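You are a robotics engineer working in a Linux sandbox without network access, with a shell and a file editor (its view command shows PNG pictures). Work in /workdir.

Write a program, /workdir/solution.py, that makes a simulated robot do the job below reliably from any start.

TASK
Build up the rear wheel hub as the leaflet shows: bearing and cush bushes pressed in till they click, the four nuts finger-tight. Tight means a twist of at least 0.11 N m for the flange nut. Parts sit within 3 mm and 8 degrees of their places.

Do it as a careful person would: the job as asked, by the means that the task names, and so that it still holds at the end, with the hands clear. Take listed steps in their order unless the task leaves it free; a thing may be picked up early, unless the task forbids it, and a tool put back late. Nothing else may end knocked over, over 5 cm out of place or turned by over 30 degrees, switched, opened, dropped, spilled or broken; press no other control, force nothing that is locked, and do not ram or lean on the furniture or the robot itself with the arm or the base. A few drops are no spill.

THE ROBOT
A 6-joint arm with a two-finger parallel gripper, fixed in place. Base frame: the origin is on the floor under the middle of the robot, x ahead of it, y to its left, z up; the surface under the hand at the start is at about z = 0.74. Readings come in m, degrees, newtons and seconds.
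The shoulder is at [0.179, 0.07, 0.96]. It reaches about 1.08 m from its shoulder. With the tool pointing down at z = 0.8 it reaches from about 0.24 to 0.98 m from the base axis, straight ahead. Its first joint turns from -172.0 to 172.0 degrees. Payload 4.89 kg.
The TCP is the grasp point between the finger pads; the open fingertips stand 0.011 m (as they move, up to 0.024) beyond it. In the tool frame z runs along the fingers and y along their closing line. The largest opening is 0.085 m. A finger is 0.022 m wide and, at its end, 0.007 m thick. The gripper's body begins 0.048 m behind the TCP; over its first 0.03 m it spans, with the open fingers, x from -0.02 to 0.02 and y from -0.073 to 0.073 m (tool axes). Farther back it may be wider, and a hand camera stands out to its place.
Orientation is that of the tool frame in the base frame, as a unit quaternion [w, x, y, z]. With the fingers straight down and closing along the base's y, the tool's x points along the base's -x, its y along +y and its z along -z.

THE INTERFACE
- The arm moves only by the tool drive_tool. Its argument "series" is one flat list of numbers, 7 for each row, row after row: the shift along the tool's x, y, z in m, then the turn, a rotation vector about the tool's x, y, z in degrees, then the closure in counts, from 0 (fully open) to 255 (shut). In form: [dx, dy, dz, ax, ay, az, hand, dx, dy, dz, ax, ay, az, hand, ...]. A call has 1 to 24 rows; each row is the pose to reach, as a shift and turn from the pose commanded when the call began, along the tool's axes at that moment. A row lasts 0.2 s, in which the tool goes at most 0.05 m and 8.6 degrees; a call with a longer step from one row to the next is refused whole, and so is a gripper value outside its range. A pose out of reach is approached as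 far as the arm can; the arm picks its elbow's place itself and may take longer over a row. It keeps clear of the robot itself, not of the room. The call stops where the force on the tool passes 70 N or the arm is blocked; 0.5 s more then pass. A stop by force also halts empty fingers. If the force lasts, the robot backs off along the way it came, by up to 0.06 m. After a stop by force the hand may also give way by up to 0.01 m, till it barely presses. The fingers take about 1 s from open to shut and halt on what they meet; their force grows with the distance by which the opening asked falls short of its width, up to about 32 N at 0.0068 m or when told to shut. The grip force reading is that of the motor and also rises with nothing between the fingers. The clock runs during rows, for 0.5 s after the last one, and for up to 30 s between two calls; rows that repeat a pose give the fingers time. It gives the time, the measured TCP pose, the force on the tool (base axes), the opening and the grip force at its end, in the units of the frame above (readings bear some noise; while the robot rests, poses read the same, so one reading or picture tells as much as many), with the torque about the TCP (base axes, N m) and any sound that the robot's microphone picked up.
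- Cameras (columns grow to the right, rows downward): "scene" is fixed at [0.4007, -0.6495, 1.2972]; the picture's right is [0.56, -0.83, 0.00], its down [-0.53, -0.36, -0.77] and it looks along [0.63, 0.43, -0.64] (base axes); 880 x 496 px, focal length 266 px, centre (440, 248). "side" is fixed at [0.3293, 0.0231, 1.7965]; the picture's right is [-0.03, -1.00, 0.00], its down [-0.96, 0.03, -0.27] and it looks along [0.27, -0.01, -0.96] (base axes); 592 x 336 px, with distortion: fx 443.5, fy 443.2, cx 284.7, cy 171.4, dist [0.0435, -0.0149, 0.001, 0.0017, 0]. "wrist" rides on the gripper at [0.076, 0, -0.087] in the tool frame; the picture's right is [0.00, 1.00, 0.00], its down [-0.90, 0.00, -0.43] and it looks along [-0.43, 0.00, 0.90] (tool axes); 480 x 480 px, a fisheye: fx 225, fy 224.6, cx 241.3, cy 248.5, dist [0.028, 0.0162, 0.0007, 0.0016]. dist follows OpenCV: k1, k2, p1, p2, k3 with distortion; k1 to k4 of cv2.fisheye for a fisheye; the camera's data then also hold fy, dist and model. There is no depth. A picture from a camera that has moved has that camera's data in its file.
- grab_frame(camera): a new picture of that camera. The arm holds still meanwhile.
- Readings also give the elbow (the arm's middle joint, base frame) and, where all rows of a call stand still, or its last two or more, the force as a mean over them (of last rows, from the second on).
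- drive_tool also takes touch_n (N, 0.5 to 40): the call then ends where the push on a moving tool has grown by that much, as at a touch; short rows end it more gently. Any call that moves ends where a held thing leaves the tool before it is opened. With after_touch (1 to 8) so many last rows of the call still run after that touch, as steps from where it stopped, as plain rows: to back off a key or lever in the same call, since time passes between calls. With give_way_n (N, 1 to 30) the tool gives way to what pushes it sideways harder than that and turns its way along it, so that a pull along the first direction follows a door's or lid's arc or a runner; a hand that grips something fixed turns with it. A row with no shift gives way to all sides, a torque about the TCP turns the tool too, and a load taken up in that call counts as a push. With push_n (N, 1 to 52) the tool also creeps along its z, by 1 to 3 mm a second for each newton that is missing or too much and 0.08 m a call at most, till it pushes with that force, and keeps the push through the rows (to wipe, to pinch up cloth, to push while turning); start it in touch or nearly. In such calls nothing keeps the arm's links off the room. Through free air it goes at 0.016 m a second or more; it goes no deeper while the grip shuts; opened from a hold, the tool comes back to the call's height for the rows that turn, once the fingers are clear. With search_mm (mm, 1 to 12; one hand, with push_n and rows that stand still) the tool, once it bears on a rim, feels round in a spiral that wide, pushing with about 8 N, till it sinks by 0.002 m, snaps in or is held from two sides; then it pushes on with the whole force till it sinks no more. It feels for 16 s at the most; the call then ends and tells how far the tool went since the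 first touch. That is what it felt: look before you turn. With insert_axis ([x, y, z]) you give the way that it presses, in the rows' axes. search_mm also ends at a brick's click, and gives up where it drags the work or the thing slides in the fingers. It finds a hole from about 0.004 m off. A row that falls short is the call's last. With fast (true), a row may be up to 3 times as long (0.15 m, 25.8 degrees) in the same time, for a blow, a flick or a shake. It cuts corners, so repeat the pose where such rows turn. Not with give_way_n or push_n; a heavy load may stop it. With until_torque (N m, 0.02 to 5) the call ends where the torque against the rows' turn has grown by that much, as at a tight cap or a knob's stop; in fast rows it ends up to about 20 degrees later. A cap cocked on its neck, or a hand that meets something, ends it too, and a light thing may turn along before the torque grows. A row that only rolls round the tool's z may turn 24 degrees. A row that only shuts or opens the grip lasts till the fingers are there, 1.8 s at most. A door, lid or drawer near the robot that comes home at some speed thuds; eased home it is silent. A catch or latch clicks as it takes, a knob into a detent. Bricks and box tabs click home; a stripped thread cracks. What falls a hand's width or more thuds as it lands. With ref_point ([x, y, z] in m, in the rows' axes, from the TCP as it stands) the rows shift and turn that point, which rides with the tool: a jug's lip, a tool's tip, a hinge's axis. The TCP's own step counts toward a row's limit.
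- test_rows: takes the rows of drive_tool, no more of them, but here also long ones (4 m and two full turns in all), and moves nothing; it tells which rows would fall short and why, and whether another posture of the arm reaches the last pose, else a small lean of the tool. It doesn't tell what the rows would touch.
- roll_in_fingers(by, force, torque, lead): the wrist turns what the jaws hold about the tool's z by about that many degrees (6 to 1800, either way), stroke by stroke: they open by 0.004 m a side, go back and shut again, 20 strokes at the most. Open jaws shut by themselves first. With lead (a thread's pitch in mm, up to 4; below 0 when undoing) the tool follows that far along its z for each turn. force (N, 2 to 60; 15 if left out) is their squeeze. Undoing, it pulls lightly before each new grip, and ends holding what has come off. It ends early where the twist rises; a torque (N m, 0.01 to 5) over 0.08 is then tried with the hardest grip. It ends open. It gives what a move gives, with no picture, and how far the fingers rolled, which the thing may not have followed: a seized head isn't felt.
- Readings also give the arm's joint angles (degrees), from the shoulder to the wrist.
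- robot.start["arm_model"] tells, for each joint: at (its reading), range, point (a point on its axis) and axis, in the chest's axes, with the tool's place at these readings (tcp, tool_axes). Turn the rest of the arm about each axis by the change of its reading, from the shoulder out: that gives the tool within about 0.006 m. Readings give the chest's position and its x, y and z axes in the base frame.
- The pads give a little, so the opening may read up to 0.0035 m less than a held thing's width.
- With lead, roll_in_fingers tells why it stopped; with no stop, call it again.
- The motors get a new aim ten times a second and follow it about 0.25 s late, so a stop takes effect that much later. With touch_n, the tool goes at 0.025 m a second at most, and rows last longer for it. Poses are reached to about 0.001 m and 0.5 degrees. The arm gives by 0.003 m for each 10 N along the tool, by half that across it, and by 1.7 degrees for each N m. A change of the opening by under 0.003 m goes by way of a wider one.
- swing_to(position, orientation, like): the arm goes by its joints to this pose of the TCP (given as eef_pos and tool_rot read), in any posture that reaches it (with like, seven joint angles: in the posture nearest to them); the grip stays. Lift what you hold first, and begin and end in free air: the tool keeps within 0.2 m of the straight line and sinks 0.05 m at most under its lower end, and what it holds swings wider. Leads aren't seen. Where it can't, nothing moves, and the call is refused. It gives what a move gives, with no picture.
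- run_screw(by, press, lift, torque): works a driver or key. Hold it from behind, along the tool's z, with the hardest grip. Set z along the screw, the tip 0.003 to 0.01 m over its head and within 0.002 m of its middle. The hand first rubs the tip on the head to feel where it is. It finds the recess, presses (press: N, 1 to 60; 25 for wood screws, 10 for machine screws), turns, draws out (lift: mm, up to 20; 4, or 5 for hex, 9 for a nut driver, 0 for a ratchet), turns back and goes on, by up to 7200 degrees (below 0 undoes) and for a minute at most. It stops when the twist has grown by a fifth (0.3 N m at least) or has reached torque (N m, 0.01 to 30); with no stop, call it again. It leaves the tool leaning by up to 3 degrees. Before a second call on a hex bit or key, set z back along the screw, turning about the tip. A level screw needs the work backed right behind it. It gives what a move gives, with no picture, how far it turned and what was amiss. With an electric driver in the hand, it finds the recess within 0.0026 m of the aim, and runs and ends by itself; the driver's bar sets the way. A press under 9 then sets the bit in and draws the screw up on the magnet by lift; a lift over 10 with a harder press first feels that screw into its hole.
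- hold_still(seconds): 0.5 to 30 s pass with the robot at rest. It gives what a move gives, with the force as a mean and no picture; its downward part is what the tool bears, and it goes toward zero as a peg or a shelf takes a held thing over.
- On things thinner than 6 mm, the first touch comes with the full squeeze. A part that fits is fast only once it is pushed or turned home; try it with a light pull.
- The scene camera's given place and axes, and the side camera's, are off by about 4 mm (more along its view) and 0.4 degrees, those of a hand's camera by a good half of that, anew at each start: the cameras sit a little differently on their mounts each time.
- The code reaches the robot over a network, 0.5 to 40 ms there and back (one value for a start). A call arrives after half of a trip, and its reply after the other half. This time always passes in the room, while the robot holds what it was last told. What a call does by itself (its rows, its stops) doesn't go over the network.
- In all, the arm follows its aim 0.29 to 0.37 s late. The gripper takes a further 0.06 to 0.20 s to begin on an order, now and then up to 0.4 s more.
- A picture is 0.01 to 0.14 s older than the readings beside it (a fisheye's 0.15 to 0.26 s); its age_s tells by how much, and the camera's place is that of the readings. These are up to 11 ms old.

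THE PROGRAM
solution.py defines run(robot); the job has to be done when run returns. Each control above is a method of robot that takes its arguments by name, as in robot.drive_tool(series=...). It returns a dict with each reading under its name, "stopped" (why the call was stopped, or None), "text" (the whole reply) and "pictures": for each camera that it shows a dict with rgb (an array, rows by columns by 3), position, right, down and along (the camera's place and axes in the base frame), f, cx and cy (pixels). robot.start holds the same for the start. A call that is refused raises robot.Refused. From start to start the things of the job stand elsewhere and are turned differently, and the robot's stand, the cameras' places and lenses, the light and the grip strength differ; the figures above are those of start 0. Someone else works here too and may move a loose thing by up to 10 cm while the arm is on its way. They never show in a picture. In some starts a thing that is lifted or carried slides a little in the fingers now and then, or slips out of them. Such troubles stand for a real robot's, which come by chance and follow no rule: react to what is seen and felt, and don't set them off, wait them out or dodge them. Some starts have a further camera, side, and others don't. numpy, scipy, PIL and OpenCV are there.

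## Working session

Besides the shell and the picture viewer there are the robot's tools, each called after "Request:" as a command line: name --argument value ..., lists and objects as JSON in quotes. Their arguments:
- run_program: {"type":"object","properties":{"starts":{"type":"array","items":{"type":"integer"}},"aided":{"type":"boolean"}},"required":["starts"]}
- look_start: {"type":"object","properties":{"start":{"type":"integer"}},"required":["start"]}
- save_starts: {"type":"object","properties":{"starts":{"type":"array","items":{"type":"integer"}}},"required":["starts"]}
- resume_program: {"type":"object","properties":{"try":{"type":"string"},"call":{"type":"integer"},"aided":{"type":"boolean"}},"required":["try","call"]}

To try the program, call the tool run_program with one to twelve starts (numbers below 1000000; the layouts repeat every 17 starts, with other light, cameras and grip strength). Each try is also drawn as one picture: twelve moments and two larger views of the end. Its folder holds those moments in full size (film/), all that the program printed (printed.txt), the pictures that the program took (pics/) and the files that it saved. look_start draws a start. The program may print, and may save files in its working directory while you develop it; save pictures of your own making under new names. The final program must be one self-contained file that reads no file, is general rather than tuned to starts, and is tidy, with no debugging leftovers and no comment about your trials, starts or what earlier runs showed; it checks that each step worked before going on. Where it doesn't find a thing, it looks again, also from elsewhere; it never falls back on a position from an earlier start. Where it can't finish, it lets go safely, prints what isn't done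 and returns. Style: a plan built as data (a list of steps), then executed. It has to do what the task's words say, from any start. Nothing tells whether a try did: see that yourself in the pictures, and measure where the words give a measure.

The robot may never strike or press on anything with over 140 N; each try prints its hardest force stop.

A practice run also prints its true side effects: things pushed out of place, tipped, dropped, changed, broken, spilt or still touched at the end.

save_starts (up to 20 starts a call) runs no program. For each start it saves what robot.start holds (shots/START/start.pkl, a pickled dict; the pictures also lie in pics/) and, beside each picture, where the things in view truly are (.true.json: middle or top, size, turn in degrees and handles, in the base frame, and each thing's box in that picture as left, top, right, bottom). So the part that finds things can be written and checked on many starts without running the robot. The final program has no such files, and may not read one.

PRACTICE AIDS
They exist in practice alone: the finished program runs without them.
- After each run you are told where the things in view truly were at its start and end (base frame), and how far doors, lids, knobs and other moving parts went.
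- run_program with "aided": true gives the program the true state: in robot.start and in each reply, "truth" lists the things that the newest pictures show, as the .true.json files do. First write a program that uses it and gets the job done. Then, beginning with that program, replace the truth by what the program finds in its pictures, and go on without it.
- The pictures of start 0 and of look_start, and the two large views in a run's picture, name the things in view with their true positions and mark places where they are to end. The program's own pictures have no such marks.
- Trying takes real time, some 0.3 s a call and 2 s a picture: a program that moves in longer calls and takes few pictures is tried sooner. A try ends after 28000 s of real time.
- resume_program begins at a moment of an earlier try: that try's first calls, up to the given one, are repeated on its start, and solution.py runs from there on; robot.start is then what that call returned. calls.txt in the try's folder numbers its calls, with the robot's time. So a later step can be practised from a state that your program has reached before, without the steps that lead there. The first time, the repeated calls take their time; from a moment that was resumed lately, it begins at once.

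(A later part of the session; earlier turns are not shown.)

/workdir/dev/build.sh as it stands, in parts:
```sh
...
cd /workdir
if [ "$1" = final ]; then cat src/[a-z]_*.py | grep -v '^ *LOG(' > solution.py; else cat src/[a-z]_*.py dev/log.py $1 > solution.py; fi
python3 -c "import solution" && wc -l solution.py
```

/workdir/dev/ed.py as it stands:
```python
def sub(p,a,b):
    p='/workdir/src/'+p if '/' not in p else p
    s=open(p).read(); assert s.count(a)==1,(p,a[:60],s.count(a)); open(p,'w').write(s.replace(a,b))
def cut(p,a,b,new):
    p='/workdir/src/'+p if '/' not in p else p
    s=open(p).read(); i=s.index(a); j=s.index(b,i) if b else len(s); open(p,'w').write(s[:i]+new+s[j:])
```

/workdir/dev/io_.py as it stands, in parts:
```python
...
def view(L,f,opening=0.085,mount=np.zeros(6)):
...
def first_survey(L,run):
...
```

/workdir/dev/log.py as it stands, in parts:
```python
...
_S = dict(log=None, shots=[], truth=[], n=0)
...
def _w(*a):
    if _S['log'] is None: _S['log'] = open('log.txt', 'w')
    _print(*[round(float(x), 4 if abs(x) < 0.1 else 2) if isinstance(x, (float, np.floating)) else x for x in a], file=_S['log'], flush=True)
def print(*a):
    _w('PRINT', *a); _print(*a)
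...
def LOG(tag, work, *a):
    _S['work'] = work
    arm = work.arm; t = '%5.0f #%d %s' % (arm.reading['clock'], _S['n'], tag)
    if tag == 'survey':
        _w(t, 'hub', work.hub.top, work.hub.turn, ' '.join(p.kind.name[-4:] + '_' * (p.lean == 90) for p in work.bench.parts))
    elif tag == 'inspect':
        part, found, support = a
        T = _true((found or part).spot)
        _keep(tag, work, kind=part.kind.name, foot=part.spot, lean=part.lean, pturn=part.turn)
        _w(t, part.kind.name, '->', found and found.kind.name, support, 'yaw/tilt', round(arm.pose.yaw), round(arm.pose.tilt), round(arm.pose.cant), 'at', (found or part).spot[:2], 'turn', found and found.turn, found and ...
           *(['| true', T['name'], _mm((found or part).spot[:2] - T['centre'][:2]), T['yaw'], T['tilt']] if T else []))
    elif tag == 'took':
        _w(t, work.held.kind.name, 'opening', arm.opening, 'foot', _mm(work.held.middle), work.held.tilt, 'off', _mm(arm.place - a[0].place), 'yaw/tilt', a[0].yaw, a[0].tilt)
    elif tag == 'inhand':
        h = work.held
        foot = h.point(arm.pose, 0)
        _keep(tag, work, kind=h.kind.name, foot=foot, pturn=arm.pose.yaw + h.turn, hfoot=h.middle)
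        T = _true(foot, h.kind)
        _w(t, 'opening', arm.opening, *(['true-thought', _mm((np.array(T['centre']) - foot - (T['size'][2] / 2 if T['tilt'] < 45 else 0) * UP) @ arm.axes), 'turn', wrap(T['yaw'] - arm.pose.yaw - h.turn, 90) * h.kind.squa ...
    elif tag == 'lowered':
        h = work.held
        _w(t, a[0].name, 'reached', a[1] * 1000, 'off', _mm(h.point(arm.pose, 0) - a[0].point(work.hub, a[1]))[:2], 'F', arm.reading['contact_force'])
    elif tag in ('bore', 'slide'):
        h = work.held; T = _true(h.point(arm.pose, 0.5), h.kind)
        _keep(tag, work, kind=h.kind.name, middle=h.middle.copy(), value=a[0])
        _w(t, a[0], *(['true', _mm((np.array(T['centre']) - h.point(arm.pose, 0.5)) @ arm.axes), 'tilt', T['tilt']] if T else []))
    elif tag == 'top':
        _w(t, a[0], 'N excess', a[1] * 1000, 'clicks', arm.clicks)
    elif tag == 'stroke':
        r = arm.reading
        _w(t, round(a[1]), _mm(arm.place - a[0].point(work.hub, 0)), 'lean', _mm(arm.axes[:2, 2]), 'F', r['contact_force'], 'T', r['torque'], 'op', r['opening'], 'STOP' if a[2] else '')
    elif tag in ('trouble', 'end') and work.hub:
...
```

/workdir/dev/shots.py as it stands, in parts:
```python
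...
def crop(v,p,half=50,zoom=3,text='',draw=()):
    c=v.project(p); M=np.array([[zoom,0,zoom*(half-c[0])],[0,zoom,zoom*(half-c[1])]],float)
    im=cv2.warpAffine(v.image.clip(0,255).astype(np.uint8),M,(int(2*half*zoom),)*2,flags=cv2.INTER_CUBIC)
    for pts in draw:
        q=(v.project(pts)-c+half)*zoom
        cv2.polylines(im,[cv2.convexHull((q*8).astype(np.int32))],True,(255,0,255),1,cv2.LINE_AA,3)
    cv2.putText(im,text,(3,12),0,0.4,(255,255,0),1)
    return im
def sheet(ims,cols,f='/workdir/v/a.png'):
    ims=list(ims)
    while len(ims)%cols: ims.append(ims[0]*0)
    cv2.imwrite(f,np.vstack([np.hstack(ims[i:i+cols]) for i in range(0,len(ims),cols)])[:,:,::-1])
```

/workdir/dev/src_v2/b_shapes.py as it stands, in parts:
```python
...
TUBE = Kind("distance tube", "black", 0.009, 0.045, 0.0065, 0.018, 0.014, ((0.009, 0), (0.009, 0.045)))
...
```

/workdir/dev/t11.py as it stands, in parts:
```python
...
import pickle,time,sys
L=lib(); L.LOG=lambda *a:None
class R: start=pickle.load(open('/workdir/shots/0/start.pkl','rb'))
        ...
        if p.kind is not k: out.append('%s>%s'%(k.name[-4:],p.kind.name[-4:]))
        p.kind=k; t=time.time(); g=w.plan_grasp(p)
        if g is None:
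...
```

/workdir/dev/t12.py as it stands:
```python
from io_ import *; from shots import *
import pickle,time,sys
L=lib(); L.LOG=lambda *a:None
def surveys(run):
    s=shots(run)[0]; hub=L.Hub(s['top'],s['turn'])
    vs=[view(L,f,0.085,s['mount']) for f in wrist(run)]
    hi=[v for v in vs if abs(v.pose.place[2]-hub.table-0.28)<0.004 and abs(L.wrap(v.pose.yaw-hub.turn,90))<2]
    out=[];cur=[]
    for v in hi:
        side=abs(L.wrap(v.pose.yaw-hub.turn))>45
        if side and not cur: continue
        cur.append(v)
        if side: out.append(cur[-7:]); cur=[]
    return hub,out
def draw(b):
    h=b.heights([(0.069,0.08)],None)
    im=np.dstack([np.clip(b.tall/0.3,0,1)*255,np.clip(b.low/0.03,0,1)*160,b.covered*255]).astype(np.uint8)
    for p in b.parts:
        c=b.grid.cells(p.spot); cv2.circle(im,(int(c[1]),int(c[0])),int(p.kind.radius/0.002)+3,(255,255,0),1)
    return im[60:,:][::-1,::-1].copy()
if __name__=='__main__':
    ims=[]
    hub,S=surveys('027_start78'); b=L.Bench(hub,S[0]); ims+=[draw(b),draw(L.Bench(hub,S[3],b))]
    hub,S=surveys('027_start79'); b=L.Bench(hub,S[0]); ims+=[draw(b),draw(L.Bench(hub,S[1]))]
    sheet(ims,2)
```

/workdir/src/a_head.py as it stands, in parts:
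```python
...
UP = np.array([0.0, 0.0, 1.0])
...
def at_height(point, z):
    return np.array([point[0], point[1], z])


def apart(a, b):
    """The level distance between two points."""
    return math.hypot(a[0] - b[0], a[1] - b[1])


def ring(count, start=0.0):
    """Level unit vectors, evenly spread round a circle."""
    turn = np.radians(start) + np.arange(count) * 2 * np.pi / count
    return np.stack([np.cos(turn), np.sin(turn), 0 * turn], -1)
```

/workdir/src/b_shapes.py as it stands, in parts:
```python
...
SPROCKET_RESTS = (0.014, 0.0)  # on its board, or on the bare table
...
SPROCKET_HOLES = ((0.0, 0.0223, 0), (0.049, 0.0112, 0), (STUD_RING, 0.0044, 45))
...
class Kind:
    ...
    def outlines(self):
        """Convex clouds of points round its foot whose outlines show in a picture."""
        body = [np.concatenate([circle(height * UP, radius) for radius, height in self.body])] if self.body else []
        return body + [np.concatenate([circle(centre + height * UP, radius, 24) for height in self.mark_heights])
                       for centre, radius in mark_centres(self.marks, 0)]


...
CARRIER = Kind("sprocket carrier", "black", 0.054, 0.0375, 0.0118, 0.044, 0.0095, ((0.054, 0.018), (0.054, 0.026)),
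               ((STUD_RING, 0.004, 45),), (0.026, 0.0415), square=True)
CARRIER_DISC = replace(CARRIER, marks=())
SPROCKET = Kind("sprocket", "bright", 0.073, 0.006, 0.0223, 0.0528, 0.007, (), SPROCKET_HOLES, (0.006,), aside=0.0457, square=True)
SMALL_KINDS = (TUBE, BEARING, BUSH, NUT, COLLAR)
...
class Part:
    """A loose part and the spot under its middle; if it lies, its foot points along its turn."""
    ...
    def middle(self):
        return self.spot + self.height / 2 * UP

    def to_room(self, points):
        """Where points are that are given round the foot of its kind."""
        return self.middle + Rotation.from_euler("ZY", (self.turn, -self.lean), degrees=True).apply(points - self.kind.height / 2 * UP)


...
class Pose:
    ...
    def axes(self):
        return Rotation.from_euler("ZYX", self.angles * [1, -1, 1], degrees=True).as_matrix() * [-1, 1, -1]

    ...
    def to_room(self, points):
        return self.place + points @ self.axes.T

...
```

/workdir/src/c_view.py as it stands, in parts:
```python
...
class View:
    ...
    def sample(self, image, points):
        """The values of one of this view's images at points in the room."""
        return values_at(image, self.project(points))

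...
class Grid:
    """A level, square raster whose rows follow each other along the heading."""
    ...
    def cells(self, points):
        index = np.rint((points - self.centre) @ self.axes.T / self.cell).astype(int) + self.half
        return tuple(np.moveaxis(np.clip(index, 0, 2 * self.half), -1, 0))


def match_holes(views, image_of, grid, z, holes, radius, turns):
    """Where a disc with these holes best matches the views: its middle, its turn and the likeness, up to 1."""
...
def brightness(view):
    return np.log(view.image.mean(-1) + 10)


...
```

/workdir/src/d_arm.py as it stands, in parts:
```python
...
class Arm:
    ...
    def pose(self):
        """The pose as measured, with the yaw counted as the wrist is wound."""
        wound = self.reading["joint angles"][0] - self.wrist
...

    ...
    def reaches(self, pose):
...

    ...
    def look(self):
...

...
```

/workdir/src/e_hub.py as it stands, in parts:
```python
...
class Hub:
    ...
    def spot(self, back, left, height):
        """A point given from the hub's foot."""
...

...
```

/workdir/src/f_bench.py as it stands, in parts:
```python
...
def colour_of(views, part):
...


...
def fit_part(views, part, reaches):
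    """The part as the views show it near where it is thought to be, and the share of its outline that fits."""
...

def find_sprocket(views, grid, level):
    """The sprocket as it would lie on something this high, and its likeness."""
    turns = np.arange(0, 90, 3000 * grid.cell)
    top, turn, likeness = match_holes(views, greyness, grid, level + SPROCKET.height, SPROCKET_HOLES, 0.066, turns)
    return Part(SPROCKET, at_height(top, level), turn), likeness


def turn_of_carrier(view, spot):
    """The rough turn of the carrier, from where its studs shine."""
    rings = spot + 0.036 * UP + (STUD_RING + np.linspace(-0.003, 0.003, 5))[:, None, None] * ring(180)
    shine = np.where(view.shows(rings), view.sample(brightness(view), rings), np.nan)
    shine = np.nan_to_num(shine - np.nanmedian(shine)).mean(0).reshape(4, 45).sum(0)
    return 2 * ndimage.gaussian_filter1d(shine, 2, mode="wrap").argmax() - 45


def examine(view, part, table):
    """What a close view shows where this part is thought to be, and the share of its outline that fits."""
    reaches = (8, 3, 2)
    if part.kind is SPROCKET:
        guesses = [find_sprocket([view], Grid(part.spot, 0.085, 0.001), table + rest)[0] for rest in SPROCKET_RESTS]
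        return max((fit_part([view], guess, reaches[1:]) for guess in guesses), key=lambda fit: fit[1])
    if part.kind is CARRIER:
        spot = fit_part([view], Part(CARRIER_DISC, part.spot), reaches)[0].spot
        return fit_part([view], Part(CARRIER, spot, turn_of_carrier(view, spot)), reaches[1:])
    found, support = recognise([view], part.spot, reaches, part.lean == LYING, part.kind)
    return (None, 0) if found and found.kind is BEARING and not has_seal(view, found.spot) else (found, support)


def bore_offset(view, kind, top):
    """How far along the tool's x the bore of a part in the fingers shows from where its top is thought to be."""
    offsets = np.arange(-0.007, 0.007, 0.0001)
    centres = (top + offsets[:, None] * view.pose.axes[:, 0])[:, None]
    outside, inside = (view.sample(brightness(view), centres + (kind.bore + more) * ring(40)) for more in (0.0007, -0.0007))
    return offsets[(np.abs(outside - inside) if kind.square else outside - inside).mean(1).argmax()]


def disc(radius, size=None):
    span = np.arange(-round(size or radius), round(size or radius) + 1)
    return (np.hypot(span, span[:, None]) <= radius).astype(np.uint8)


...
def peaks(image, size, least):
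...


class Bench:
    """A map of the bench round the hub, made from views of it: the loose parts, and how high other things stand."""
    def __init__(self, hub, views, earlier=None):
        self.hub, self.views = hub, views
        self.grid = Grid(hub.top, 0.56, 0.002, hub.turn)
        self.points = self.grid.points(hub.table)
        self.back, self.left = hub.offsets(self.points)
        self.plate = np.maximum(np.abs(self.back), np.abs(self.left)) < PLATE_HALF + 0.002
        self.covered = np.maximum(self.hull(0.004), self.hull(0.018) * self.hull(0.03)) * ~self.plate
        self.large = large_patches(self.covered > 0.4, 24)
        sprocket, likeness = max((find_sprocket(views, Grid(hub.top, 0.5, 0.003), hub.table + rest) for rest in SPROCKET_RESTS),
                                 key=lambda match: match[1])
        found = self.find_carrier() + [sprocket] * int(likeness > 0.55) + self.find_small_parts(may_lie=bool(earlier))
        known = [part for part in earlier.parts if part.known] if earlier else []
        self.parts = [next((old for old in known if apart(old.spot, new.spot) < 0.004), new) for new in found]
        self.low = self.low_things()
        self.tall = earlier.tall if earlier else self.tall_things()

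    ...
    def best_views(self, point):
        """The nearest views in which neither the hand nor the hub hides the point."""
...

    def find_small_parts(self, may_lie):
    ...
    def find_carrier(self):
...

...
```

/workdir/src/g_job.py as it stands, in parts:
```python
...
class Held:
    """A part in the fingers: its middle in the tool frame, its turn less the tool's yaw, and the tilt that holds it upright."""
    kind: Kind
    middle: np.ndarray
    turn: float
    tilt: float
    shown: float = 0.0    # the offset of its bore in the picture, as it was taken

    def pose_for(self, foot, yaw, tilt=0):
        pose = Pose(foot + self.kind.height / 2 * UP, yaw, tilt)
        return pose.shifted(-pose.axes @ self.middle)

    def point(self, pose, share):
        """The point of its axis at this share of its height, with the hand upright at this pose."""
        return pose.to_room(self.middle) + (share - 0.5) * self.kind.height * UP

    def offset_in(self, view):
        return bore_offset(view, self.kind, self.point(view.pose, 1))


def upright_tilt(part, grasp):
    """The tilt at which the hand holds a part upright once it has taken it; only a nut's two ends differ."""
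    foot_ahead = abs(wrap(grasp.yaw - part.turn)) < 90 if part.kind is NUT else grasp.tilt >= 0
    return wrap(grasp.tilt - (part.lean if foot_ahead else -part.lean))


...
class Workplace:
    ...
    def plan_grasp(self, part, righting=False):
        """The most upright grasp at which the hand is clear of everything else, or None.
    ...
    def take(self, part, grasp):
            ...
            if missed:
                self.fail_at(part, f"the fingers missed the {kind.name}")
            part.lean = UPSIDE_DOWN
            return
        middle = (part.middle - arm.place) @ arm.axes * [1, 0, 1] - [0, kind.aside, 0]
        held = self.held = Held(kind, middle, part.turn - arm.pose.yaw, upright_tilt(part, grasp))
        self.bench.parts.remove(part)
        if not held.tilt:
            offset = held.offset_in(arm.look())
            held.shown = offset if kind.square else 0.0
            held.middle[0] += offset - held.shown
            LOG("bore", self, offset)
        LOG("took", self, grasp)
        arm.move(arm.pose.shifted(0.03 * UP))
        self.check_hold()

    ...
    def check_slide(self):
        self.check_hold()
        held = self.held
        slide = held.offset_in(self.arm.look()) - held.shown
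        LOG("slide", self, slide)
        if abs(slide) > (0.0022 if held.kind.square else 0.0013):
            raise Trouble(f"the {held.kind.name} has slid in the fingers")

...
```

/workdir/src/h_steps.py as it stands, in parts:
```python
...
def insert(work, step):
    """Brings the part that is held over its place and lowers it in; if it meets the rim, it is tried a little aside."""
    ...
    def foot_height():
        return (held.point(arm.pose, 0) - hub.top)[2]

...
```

```bash
cd /workdir && python3 - <<'E'
import sys; sys.path.insert(0,'dev')
from ed import *
sub('b_shapes.py','aside=0.0457','aside=0.0467')
cut('f_bench.py','def find_sprocket','def turn_of_carrier','''def find_sprocket(views, grid, table, reaches):
    """The sprocket, on whichever rest it fits best, and the share of its outline that fits."""
    turns, fits = np.arange(0, 90, 3000 * grid.cell), [(None, 0)]
    for rest in SPROCKET_RESTS:
        top, turn, likeness = match_holes(views, greyness, grid, table + rest + SPROCKET.height, SPROCKET_HOLES, 0.066, turns)
        if likeness > 0.3:
            nearest = sorted(views, key=lambda view: apart(view.place, top))[:3]
            fits.append(fit_part(nearest, Part(SPROCKET, at_height(top, table + rest), turn), reaches))
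    return max(fits, key=lambda fit: fit[1])


''')
cut('f_bench.py','        guesses = [find_sprocket','    if part.kind is CARRIER','''        return find_sprocket([view], Grid(part.spot, 0.085, 0.001), table, reaches[1:])
''')
cut('f_bench.py','        sprocket, likeness = max(','        known = [','''        sprocket, support = find_sprocket(views, Grid(hub.top, 0.5, 0.003), hub.table, (3, 2, 1.3))
        LOG("sprocket", None, support)
        found = self.find_carrier() + [sprocket] * int(support > 0.5) + self.find_small_parts(may_lie=bool(earlier))
''')
cut('f_bench.py','def bore_offset','def disc','''def offset_in_fingers(view, part):
    """How far along the tool's x a part in the fingers shows from where it is thought to be; 0 if it is too dim to tell."""
    kind, across = part.kind, view.pose.axes[:, 0]
    if kind.square:
        found, support = fit_part([view], part, (5, 2))
        return (found.spot - part.spot) @ across if support > 0.45 else math.inf
    offsets = np.arange(-0.007, 0.007, 0.0001)
    tops = (part.spot + kind.height * UP + offsets[:, None] * across)[:, None]
    outside, inside = (view.sample(brightness(view), tops + (kind.bore + more) * ring(40)).mean(1) for more in (0.0007, -0.0007))
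    return offsets[np.argmax(outside - inside)] if np.max(outside - inside) > (0.6 if kind.colour == "black" else 0.25) else 0.0


''')
cut('g_job.py','    shown: float = 0.0','    def pose_for','\n')
cut('g_job.py','    def point(self, pose, share)','def upright_tilt','''    def part_at(self, pose):
        """The part as it is with the hand upright at this pose."""
        return Part(self.kind, pose.to_room(self.middle) - self.kind.height / 2 * UP, pose.yaw + self.turn)


''')
cut('g_job.py','            offset = held.offset_in','            LOG("bore"','''            offset = offset_in_fingers(arm.look(), held.part_at(arm.pose))
            held.middle[0] += offset if abs(offset) < 0.003 else 0
''')
sub('g_job.py','slide = held.offset_in(self.arm.look()) - held.shown','slide = offset_in_fingers(self.arm.look(), held.part_at(self.arm.pose))')
sub('g_job.py','(0.0022 if held.kind.square else 0.0013)','0.0014')
sub('h_steps.py','(held.point(arm.pose, 0) - hub.top)[2]','(held.part_at(arm.pose).spot - hub.top)[2]')
s=open('dev/log.py').read()
s=s.replace('h.point(arm.pose, 0.5)','h.part_at(arm.pose).middle').replace('h.point(arm.pose, 0)','h.part_at(arm.pose).spot').replace("    _S['work'] = work\n","    if work is None: return _w('      ', tag, *a)\n    _S['work'] = work\n")
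open('dev/log.py','w').write(s)
s=open('dev/t11.py').read()
s=s.replace("L.LOG=lambda *a:None","L.LOG=lambda *a:print(a[0],round(a[2],2),end=' ')").replace("        p.kind=k;","        if k is L.SPROCKET: out.append('rest %.3f'%(p.spot[2]-hub.table))\n        p.kind=k;").replace("w.plan_grasp(p)","w.plan_grasp(p)")
open('dev/t11.py','w').write(s)
E
dev/build.sh; cd dev; export OMP_NUM_THREADS=1; (python3 t11.py 029_start7{2,3,4,5,6,7} 027_start78 > /tmp/a.txt 2>&1 & python3 t11.py 029_start{80,82,84,95,96} 022_start5{2,4} > /tmp/b.txt 2>&1; wait); cat /tmp/a.txt /tmp/b.txt
```

```text
1383 solution.py
sprocket 0.91 029_start72 9s | rest 0.014 | extra ring-0.52 ring-0.44 bush-0.44  nut0.33
sprocket 0.85 029_start73 9s | rest 0.014 | extra ring-0.52 ring-0.45 bush-0.56
sprocket 0.96 029_start74 7s | MISSING distance tube[0.43, -0.427, 0.762] | rest 0.014 | extra ring-0.52 ring-0.44  nut-0.45
sprocket 0.9 029_start75 8s | rest 0.014 | extra ring-0.52 ring-0.44 llar-0.44
sprocket 0.95 029_start76 9s | rest 0.014 | extra ring-0.52 ring-0.44 bush-0.44
sprocket 0.74 029_start77 9s | rest 0.014 | extra ring-0.52 ring-0.44
sprocket 0.97 027_start78 9s | rest 0.014 |  nut@45 | extra ring-0.52 ring-0.45 llar-0.45
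sprocket 0.83 029_start80 9s | rest 0.014 | extra ring-0.52 ring-0.45  nut-0.44
sprocket 0.87 029_start82 8s | rest 0.014 | extra  nut-0.51 ring-0.52 ring-0.45 bush-0.44
sprocket 0.86 029_start84 9s | rest 0.014 | extra ring-0.52 ring-0.45  nut-0.45
sprocket 0.72 029_start95 9s | rest 0.014 | bush>tube |  nut>llar |  nut@-45 | extra ring-0.52 ring-0.45
sprocket 0.83 029_start96 10s | rest 0.014 | DRAG bearing [132.  -0. -50.] [-0.068 -0.018] 2s | DRAG cush bush [ 9. 11. 11.] [ 0.018 -0.068] 7s |  nut@15 | extra ring-0.52 ring-0.44
sprocket 0.97 022_start52 8s | rest 0.014 | extra ring-0.52 ring-0.44 bush-0.44
sprocket 0.92 022_start54 8s | rest 0.014 |  nut@8 | extra ring-0.52 ring-0.44  nut-0.44
```

```bash
cd /workdir/dev; cat > t23.py <<'E'
from ds import *
import math
run='029_start74'; xy=(0.43,-0.427)
hub,vs,m=first_survey(L,run); b=L.Bench(hub,vs)
p=L.at_height(xy,hub.table); print([(q.kind.name,q.spot.round(3)) for q in b.parts if L.apart(q.spot,p)<0.06], len(vs))
c=b.grid.cells(p); sl=(slice(c[0]-30,c[0]+30),slice(c[1]-30,c[1]+30))
ims=[cv2.resize(np.dstack([b.covered[sl]*255,b.large[sl]*120,b.plate[sl]*120]).astype(np.uint8),(300,300),interpolation=0)]
V=b.best_views(p)
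from scipy import ndimage
small = b.covered * ~ndimage.binary_dilation(b.large, iterations=2)
for cell in L.peaks(cv2.GaussianBlur(small, (0, 0), 3.5), 11, 0.17):
    q=b.grid.point(cell,hub.table)
    if L.apart(q,p)<0.04:
        print(q, [(k.name,L.colour_of(b.best_views(q),L.Part(k,q)),round(L.fit_part(b.best_views(q),L.Part(k,q),(4,2,1.3))[1],2)) for k in L.SMALL_KINDS])
for v in V: ims.append(crop(v,p,37.5,4,'',[L.Part(L.TUBE,p).to_room(L.TUBE.outlines[0])]))
sheet(ims,4)
E
python3 t23.py; head -3 /workdir/runs/029_start74/log.txt
```

```text
[] 7
    0 #0 begin
   70 #46 survey hub [ 0.4525 -0.5517  0.8281] -45.02 rier cket bush bush  nut ring tube bush ring ring  nut  nut llar bush llar
   90 #49 inspect distance tube -> distance tube 1.0 yaw/tilt 63 0 0 at [ 0.4302 -0.4271] turn 0.0 0 | true distance tube [0.2, -0.1] 36.0 0
```

View /workdir/v/a.png

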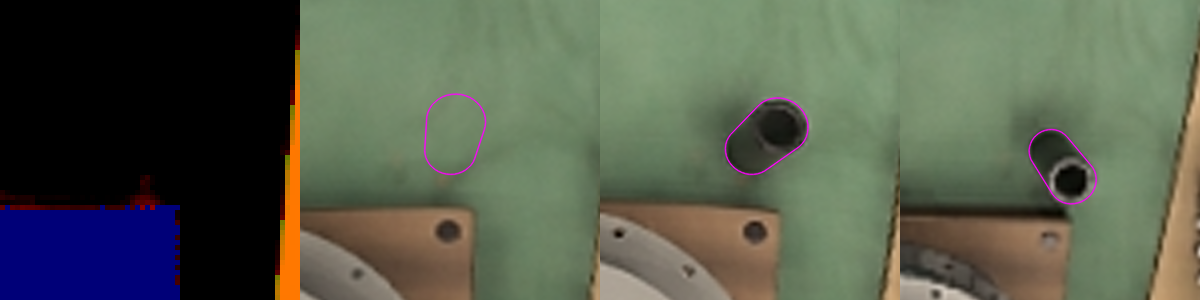

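```bash
cd /workdir; for s in 82 84 75; do echo "== $s"; grep -A1 "heard" runs/029_start$s/log.txt | grep -v '^--' | tail -n +11 | paste - - | sed 's/ lean \[[^]]*\]//; s/  */ /g' | cut -c1-165 | head -24; done
```

```text
== 82
 heard pop, pop, pop at 341.8	 342 #208 stroke 170 [0.7, -0.3, 53.1] F [3.5, -1.3, 2.6] T [-0.01, -0.07, -0.02] op 0.015 
 heard snap at 343.3	 348 #211 regrip 0.0146 11.5
 heard snap at 358.0	 358 #215 regrip 0.0127 8.2
 heard pop at 368.3	 368 #219 regrip 0.0129 7.7
 heard snap at 371.6	 372 #220 stroke 1070 [-0.4, 0.4, 50.1] F [-0.4, 0.3, 2.6] T [0.02, -0.01, 0.05] op 0.0133 
 heard pop, snap at 378.1	 378 #223 regrip 0.0127 8.5
 heard pop, snap at 381.4	 381 #224 stroke 1370 [-0.3, 0.2, 49.2] F [0.7, -0.1, 3.2] T [0.0, 0.0, 0.0] op 0.0129 
 heard snap at 391.0	 391 #228 stroke 1670 [-0.8, 1.0, 48.5] F [-0.5, -0.2, 3.4] T [-0.02, -0.01, 0.06] op 0.0128 
 heard pop at 442.0	 442 #258 lowered flange nut 2 reached 23.71 off [0.1, -0.0] F [0.0, -1.0, 0.0]
 heard pop, snap, pop, pop at 444.5	 444 #259 stroke 176 [0.4, -0.0, 52.9] F [5.3, -2.8, 1.5] T [0.01, -0.05, 0.01] op 0.0128 
 heard snap at 446.7	 heard pop, snap at 451.1
 451 #262 regrip 0.0126 6.3	 heard snap at 454.4
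 454 #263 stroke 477 [-0.5, 0.9, 52.7] F [0.9, -2.5, 1.5] T [-0.06, -0.05, -0.01] op 0.0135 	 heard pop, snap at 464.2
 464 #267 stroke 776 [-0.5, 0.6, 51.4] F [2.1, -0.9, 4.0] T [-0.04, 0.0, 0.03] op 0.0133 	 heard pop, snap at 475.1
 475 #271 stroke 1077 [-0.1, 0.4, 50.5] F [1.6, -2.7, 2.1] T [-0.08, -0.03, 0.0] op 0.0128 	 heard pop at 484.8
 485 #275 stroke 1377 [-0.6, 0.8, 49.4] F [1.0, -3.6, 2.7] T [-0.05, 0.0, 0.01] op 0.0133 	 heard pop at 491.9
 492 #278 regrip 0.0127 8.0	 heard snap at 495.2
 495 #279 stroke 1678 [-0.6, 0.7, 48.6] F [1.5, -4.4, 1.4] T [-0.07, -0.04, 0.01] op 0.0135 	 heard snap at 501.6
 502 #282 regrip 0.0128 7.8	 heard pop, snap at 504.9
 505 #283 stroke 1978 [-0.5, 0.8, 47.0] F [4.2, -2.8, 2.6] T [-0.07, -0.08, 0.03] op 0.0128 	 heard pop, pop at 513.0
 513 #287 stroke 2079 [0.2, 0.4, 47.2] F [4.0, -3.9, 1.5] T [-0.15, -0.03, 0.02] op 0.0132 	 heard snap at 517.6
 518 #292 stroke 2169 [-0.6, -0.1, 46.9] F [2.6, -1.8, 5.1] T [-0.04, 0.0, 0.11] op 0.0131 	 heard snap at 546.8
 547 #310 lowered flange nut 3 reached 23.7 off [0.0, -0.1] F [0.8, 0.8, -0.8]	 heard snap, pop, pop at 549.1
 549 #311 stroke 170 [0.2, 0.1, 52.6] F [-1.9, 2.6, 3.5] T [0.03, 0.02, 0.04] op 0.0148 	 heard snap, snap at 555.6
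== 84
 heard pop, pop at 389.0	 398 #243 top 4 N excess 0.0 clicks 3
 heard snap at 404.9	 406 #247 top 4 N excess 0.1 clicks 4
 heard pop, snap at 476.7	 477 #285 stroke 167 [0.1, 0.6, 52.8] F [2.6, 3.2, 1.4] T [0.06, -0.04, 0.06] op 0.0126 
 heard pop at 495.8	 496 #293 stroke 769 [-0.7, -0.4, 51.0] F [2.6, 0.5, 2.0] T [-0.03, -0.07, 0.03] op 0.013 
 heard snap at 502.2	 502 #296 regrip 0.0128 5.5
 heard snap at 515.6	 516 #301 stroke 1370 [-0.9, -0.6, 48.3] F [3.1, 0.6, 3.7] T [0.0, -0.1, 0.04] op 0.0135 
 heard pop, pop, pop at 542.7	 543 #313 stroke 2080 [-0.4, 0.1, 46.1] F [1.6, 2.8, 1.6] T [0.1, -0.06, 0.0] op 0.0129 
 heard snap at 546.9	 547 #318 stroke 2170 [0.4, -0.9, 45.9] F [2.0, 0.8, 5.1] T [0.0, -0.01, 0.12] op 0.013 
 heard snap at 606.2	 606 #350 lowered flange nut 2 reached 23.5 off [0.7, 0.3] F [1.3, -1.4, -1.2]
 heard pop, pop, pop at 608.5	 608 #351 stroke 174 [-0.3, -0.9, 52.4] F [-2.2, -5.6, 3.0] T [-0.1, 0.12, 0.02] op 0.0131 
 heard snap, snap at 610.1	 615 #354 regrip 0.013 3.6
 heard pop at 618.9	 heard snap at 624.2
 624 #358 regrip 0.013 5.7	 heard snap, pop at 627.6
 628 #359 stroke 776 [-0.0, -0.0, 50.7] F [-0.6, -2.6, 0.2] T [-0.06, -0.01, 0.02] op 0.0132 	 heard snap at 634.5
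 634 #362 regrip 0.0127 5.6	 heard snap at 667.0
 667 #375 stroke 1977 [0.2, -0.0, 46.5] F [-0.5, -3.4, 2.4] T [-0.05, 0.03, 0.01] op 0.0131 	 heard pop, pop, pop at 901.3
 901 #500 stroke 172 [0.7, -0.5, 53.0] F [6.0, 5.3, -1.6] T [0.06, -0.12, 0.0] op 0.013 	 heard snap at 903.2
 heard snap at 907.7	 908 #503 regrip 0.0124 4.4
 heard pop, pop at 910.9	 911 #504 stroke 473 [-0.2, -1.5, 52.3] F [3.6, 0.0, 1.1] T [-0.03, -0.09, -0.03] op 0.0124 
 heard snap at 912.4	 918 #507 regrip 0.013 5.1
 heard snap at 920.9	 921 #508 stroke 773 [-0.2, -1.1, 51.1] F [5.4, 0.8, 0.1] T [0.01, -0.12, 0.01] op 0.013 
 heard pop, snap at 931.6	 932 #512 stroke 1073 [-0.1, -1.2, 50.4] F [1.5, 1.0, 2.3] T [-0.05, -0.04, 0.03] op 0.0133 
 heard pop, pop at 941.0	 941 #516 stroke 1373 [-0.1, -1.2, 49.3] F [4.5, 0.6, -0.3] T [0.0, -0.09, 0.04] op 0.0127 
 heard snap at 942.7	 948 #519 regrip 0.013 4.6
== 75
 heard pop at 383.1	 383 #235 stroke 178 [0.2, 0.1, 53.4] F [3.9, -3.6, 3.0] T [-0.07, -0.05, 0.02] op 0.0148 
 heard pop, snap at 398.4	 398 #242 regrip 0.0148 11.8
 heard snap at 401.6	 402 #243 stroke 780 [-0.4, 0.4, 51.3] F [1.3, -1.4, 4.4] T [-0.02, -0.02, 0.01] op 0.0148 
 heard pop at 407.6	 408 #246 regrip 0.0148 12.3
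 heard pop at 427.9	 428 #255 stroke 1683 [-0.4, 0.6, 47.8] F [-2.4, 0.9, 3.7] T [0.02, 0.04, 0.03] op 0.0147 
 heard pop at 437.1	 437 #259 stroke 1983 [-0.4, 0.6, 47.6] F [2.9, -0.1, 2.3] T [0.03, -0.11, -0.03] op 0.0151 
 heard snap, snap at 438.5	 heard pop, snap at 443.1
 443 #262 regrip 0.0151 41.8	 heard snap at 487.9
 488 #297 lowered flange nut 2 reached 23.4 off [0.0, -0.4] F [-2.0, 0.1, 0.4]	 heard pop, pop, pop at 577.4
 577 #347 stroke 179 [0.2, 0.4, 52.3] F [-4.1, 2.6, 3.3] T [0.03, 0.11, 0.01] op 0.0127 	 heard snap at 579.0
 heard snap at 583.2	 583 #350 regrip 0.0127 6.9
 heard pop, snap at 586.4	 586 #351 stroke 480 [0.6, -0.6, 51.5] F [2.1, 4.2, 4.5] T [0.1, 0.0, 0.01] op 0.013 
 heard pop at 592.2	 592 #354 regrip 0.0132 4.7
 heard snap at 604.0	 604 #359 stroke 1081 [0.9, -0.8, 48.1] F [0.4, 1.9, 1.6] T [0.03, -0.01, 0.03] op 0.0131 
 heard pop at 609.4	 609 #362 regrip 0.0128 4.2
 heard snap at 612.6	 613 #363 stroke 1381 [0.6, -0.3, 47.4] F [0.2, 2.5, 1.3] T [0.04, 0.05, 0.01] op 0.0135 
 heard pop, snap at 627.0	 627 #370 regrip 0.0128 3.8
 heard pop, snap at 630.1	 630 #371 stroke 1983 [0.6, -0.5, 45.1] F [-1.1, 1.5, 0.3] T [0.06, 0.05, 0.04] op 0.0133 
 heard pop, pop, pop at 642.4	 642 #381 stroke 2181 [0.8, -0.2, 45.9] F [-1.4, -2.9, 0.0] T [-0.05, 0.02, 0.26] op 0.0133 STOP
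 heard snap, snap, snap, snap at 681.3	 681 #410 lowered flange nut 4 reached 23.3 off [0.2, -0.6] F [-0.2, -0.4, -0.3]
 heard pop, pop at 743.3	 743 #439 stroke 2080 [-0.6, -0.2, 47.9] F [3.7, -4.4, 1.2] T [0.01, -0.02, 0.0] op 0.0128 
 heard snap at 744.1	 744 #440 stroke 2098 [-0.6, -0.4, 47.9] F [2.0, -2.7, 3.1] T [-0.12, 0.11, 0.04] op 0.0128 
 heard snap, pop at 745.1	 745 #441 stroke 2116 [-0.6, -0.7, 48.1] F [-0.3, -1.7, 2.9] T [-0.04, -0.13, 0.0] op 0.0128 
 heard snap at 746.7	 747 #443 stroke 2152 [-0.8, -0.6, 48.0] F [-1.2, -3.9, 2.5] T [-0.03, -0.01, 0.01] op 0.0128 
```

```bash
cd /workdir; wc -l src/*; cat src/a_head* src/d_arm*
```

```text
   42 src/a_head.py
  155 src/b_shapes.py
  199 src/c_view.py
  128 src/d_arm.py
   73 src/e_hub.py
  221 src/f_bench.py
  293 src/g_job.py
  196 src/h_steps.py
 1307 total
"""Builds up the rear wheel hub as its leaflet shows. Lengths are in m, angles in degrees."""
import math
from dataclasses import dataclass, replace
from functools import cached_property, lru_cache, partial
from typing import Callable

import cv2
import numpy as np
from scipy import ndimage
from scipy.optimize import least_squares
from scipy.spatial.transform import Rotation

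UP = np.array([0.0, 0.0, 1.0])


def heading(degrees):
    """The level unit vector that points this way."""
    return np.array([math.cos(math.radians(degrees)), math.sin(math.radians(degrees)), 0.0])


def bearing_of(vector):
    return math.degrees(math.atan2(vector[1], vector[0]))


def wrap(angle, period=360.0):
    return (angle + period / 2) % period - period / 2


def at_height(point, z):
    return np.array([point[0], point[1], z])


def apart(a, b):
    """The level distance between two points."""
    return math.hypot(a[0] - b[0], a[1] - b[1])


def ring(count, start=0.0):
    """Level unit vectors, evenly spread round a circle."""
    turn = np.radians(start) + np.arange(count) * 2 * np.pi / count
    return np.stack([np.cos(turn), np.sin(turn), 0 * turn], -1)



# ---------------------------------------------------------------- moving

ARM_LENGTH, WRIST_LENGTH, WRIST_AHEAD, WRIST_ASIDE, WRIST_RANGE = 0.812, 0.242, 0.1, 0.133, 171
HOUSING = 0.05 * np.concatenate([ring(8), 0.7 * (ring(8) - UP), [-UP]])


class Trouble(Exception):
    """Something has not gone as it should, and is worth another try."""


class Stuck(Exception):
    """The job cannot go on."""


class Arm:
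    """The robot's controls in terms of poses; clicks counts the catches heard to take, less those heard to let go."""

    def __init__(self, robot):
        self.robot, self.reading = robot, robot.start
        self.closure, self.mount = 0.0, np.zeros(6)
        self.clicks, self.popped = 0, False
        self.shoulder = np.add(self.reading["chest position"], self.reading["arm_model"]["point"][0])

    def call(self, control, **arguments):
        try:
            self.reading = getattr(self.robot, control)(**arguments)
        except self.robot.Refused as refusal:
            raise Trouble(f"{control} was refused: {refusal}") from refusal
        heard = self.reading.get("heard") or ""
        self.clicks += heard.count("snap") - heard.count("pop")
        self.popped |= "pop" in heard
        return self.reading["stopped"]

    @property
    def place(self):
        return np.array(self.reading["eef_pos"], float)

    @property
    def axes(self):
        return Rotation.from_quat(np.roll(self.reading["tool_rot"], -1)).as_matrix()

    @property
    def opening(self):
        return self.reading["opening"]

    @property
    def wrist(self):
        return self.reading["joint angles"][-1]

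    @property
    def pose(self):
        """The pose as measured, with the yaw counted as the wrist is wound."""
        wound = self.reading["joint angles"][0] - self.wrist
        yaw, tilt, cant = Rotation.from_matrix(self.axes * [-1, 1, -1]).as_euler("ZYX", degrees=True)
        return Pose(self.place, wound + wrap(yaw - wound), -tilt, cant)

    def step_to(self, pose):
        turn = Rotation.from_matrix(self.axes.T @ pose.axes).as_rotvec(degrees=True)
        return *((pose.place - self.place) @ self.axes), *turn

    def drive(self, steps, **options):
        """Runs these steps, each a shift and a turn in the tool's axes; tells why they were stopped, if they were."""
        return self.call("drive_tool", series=[float(number) for step in steps for number in (*step, self.closure)], **options)

    def posture(self, pose):
        """The wrist's three corners at this pose, from the hand to the forearm, and how far the hand is rolled."""
        wrist, (across, _, along) = pose.backed_off(WRIST_LENGTH).place, pose.axes.T
        plane = bearing_of(wrist - self.shoulder) - math.degrees(math.asin(min(1, WRIST_ASIDE / apart(wrist, self.shoulder))))
        left = heading(plane + 90)
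        ahead = np.cross(along, left) / math.sqrt(1 - (along @ left) ** 2)
        roll = math.degrees(math.atan2(across @ np.cross(along, ahead), -across @ ahead))
        corners = wrist - np.cumsum([0 * UP, WRIST_AHEAD * ahead, WRIST_ASIDE * left], 0)
        return corners, pose.yaw - plane + wrap(roll - pose.yaw + plane)

    def reaches(self, pose):
        corners, roll = self.posture(pose)
        return math.dist(corners[2], self.shoulder) <= ARM_LENGTH and abs(roll) <= WRIST_RANGE

    def within_reach(self, pose):
        """The pose, drawn in toward the shoulder as far as needed."""
        stretch = self.posture(pose)[0][2] - self.shoulder
        return pose.shifted(-1.15 * max(0, np.linalg.norm(stretch) - ARM_LENGTH) * heading(bearing_of(stretch)))

    def cloud(self, pose, opening):
        """Points on the hand, the wrist and the forearm at this pose; all but the fingers are set low, as a margin."""
        hand, (first, second, third) = hand_cloud(opening), self.posture(pose)[0]
        spine = np.concatenate([np.linspace(1.15 * first - 0.15 * second, second, 4), np.linspace(second, 1.1 * third - 0.1 * second, 5),
                                np.linspace(third, 0.7 * third + 0.3 * self.shoulder, 6)])
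        return np.concatenate([pose.to_room(hand) - 0.006 * (hand[:, 2:] < -0.03) * UP, (spine[:, None] + HOUSING).reshape(-1, 3)])

    def move(self, *goals, step=0.047):
        """Goes through free air on straight lines, as far as they are within reach, and comes to rest."""
        poses = [self.pose]
        for start, goal in zip((self.pose, *goals), goals):
            for pose in start.way_to(goal, step, 7.8):
                poses += poses[-1].way_to(self.within_reach(pose), step + 0.001, 8.1)
        poses = poses[1:] + poses[-1:]
        for first in range(0, len(poses), 22):
            rows = poses[first:first + 22]
            if self.drive(map(self.step_to, rows)) or math.dist(self.place, rows[-1].place) > 0.02:
                raise Trouble(f"the arm was stopped: {self.reading['stopped'] or 'it fell short'}")

    def settle(self, goal):
        """Takes up a pose close by as exactly as the arm can."""
        self.call("swing_to", position=goal.place.tolist(), like=self.reading["joint angles"],
                  orientation=np.roll(Rotation.from_matrix(goal.axes).as_quat(), 1).tolist())

    def feel(self, shift, force, step=0.001):
        """Makes this shift slowly till the push has grown by this force; tells whether it has."""
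        count = min(24, math.ceil(np.linalg.norm(shift) / step))
        return bool(self.drive([(*(shift @ self.axes) * (row + 1) / count, 0, 0, 0) for row in range(count)], touch_n=force))

    def set_opening(self, opening):
        """Sets the opening that the next move takes up."""
        self.closure = float(np.clip(255 * (1 - opening / 0.085), 0, 255))

    def grip(self, opening):
        self.set_opening(opening)
        self.drive([np.zeros(6)])

    def look(self):
        return View(self.robot.grab_frame(camera="wrist")["pictures"]["wrist"], self.pose, self.opening, self.mount)

    def look_from(self, *poses):
        self.move(*poses)
        return self.look()
```

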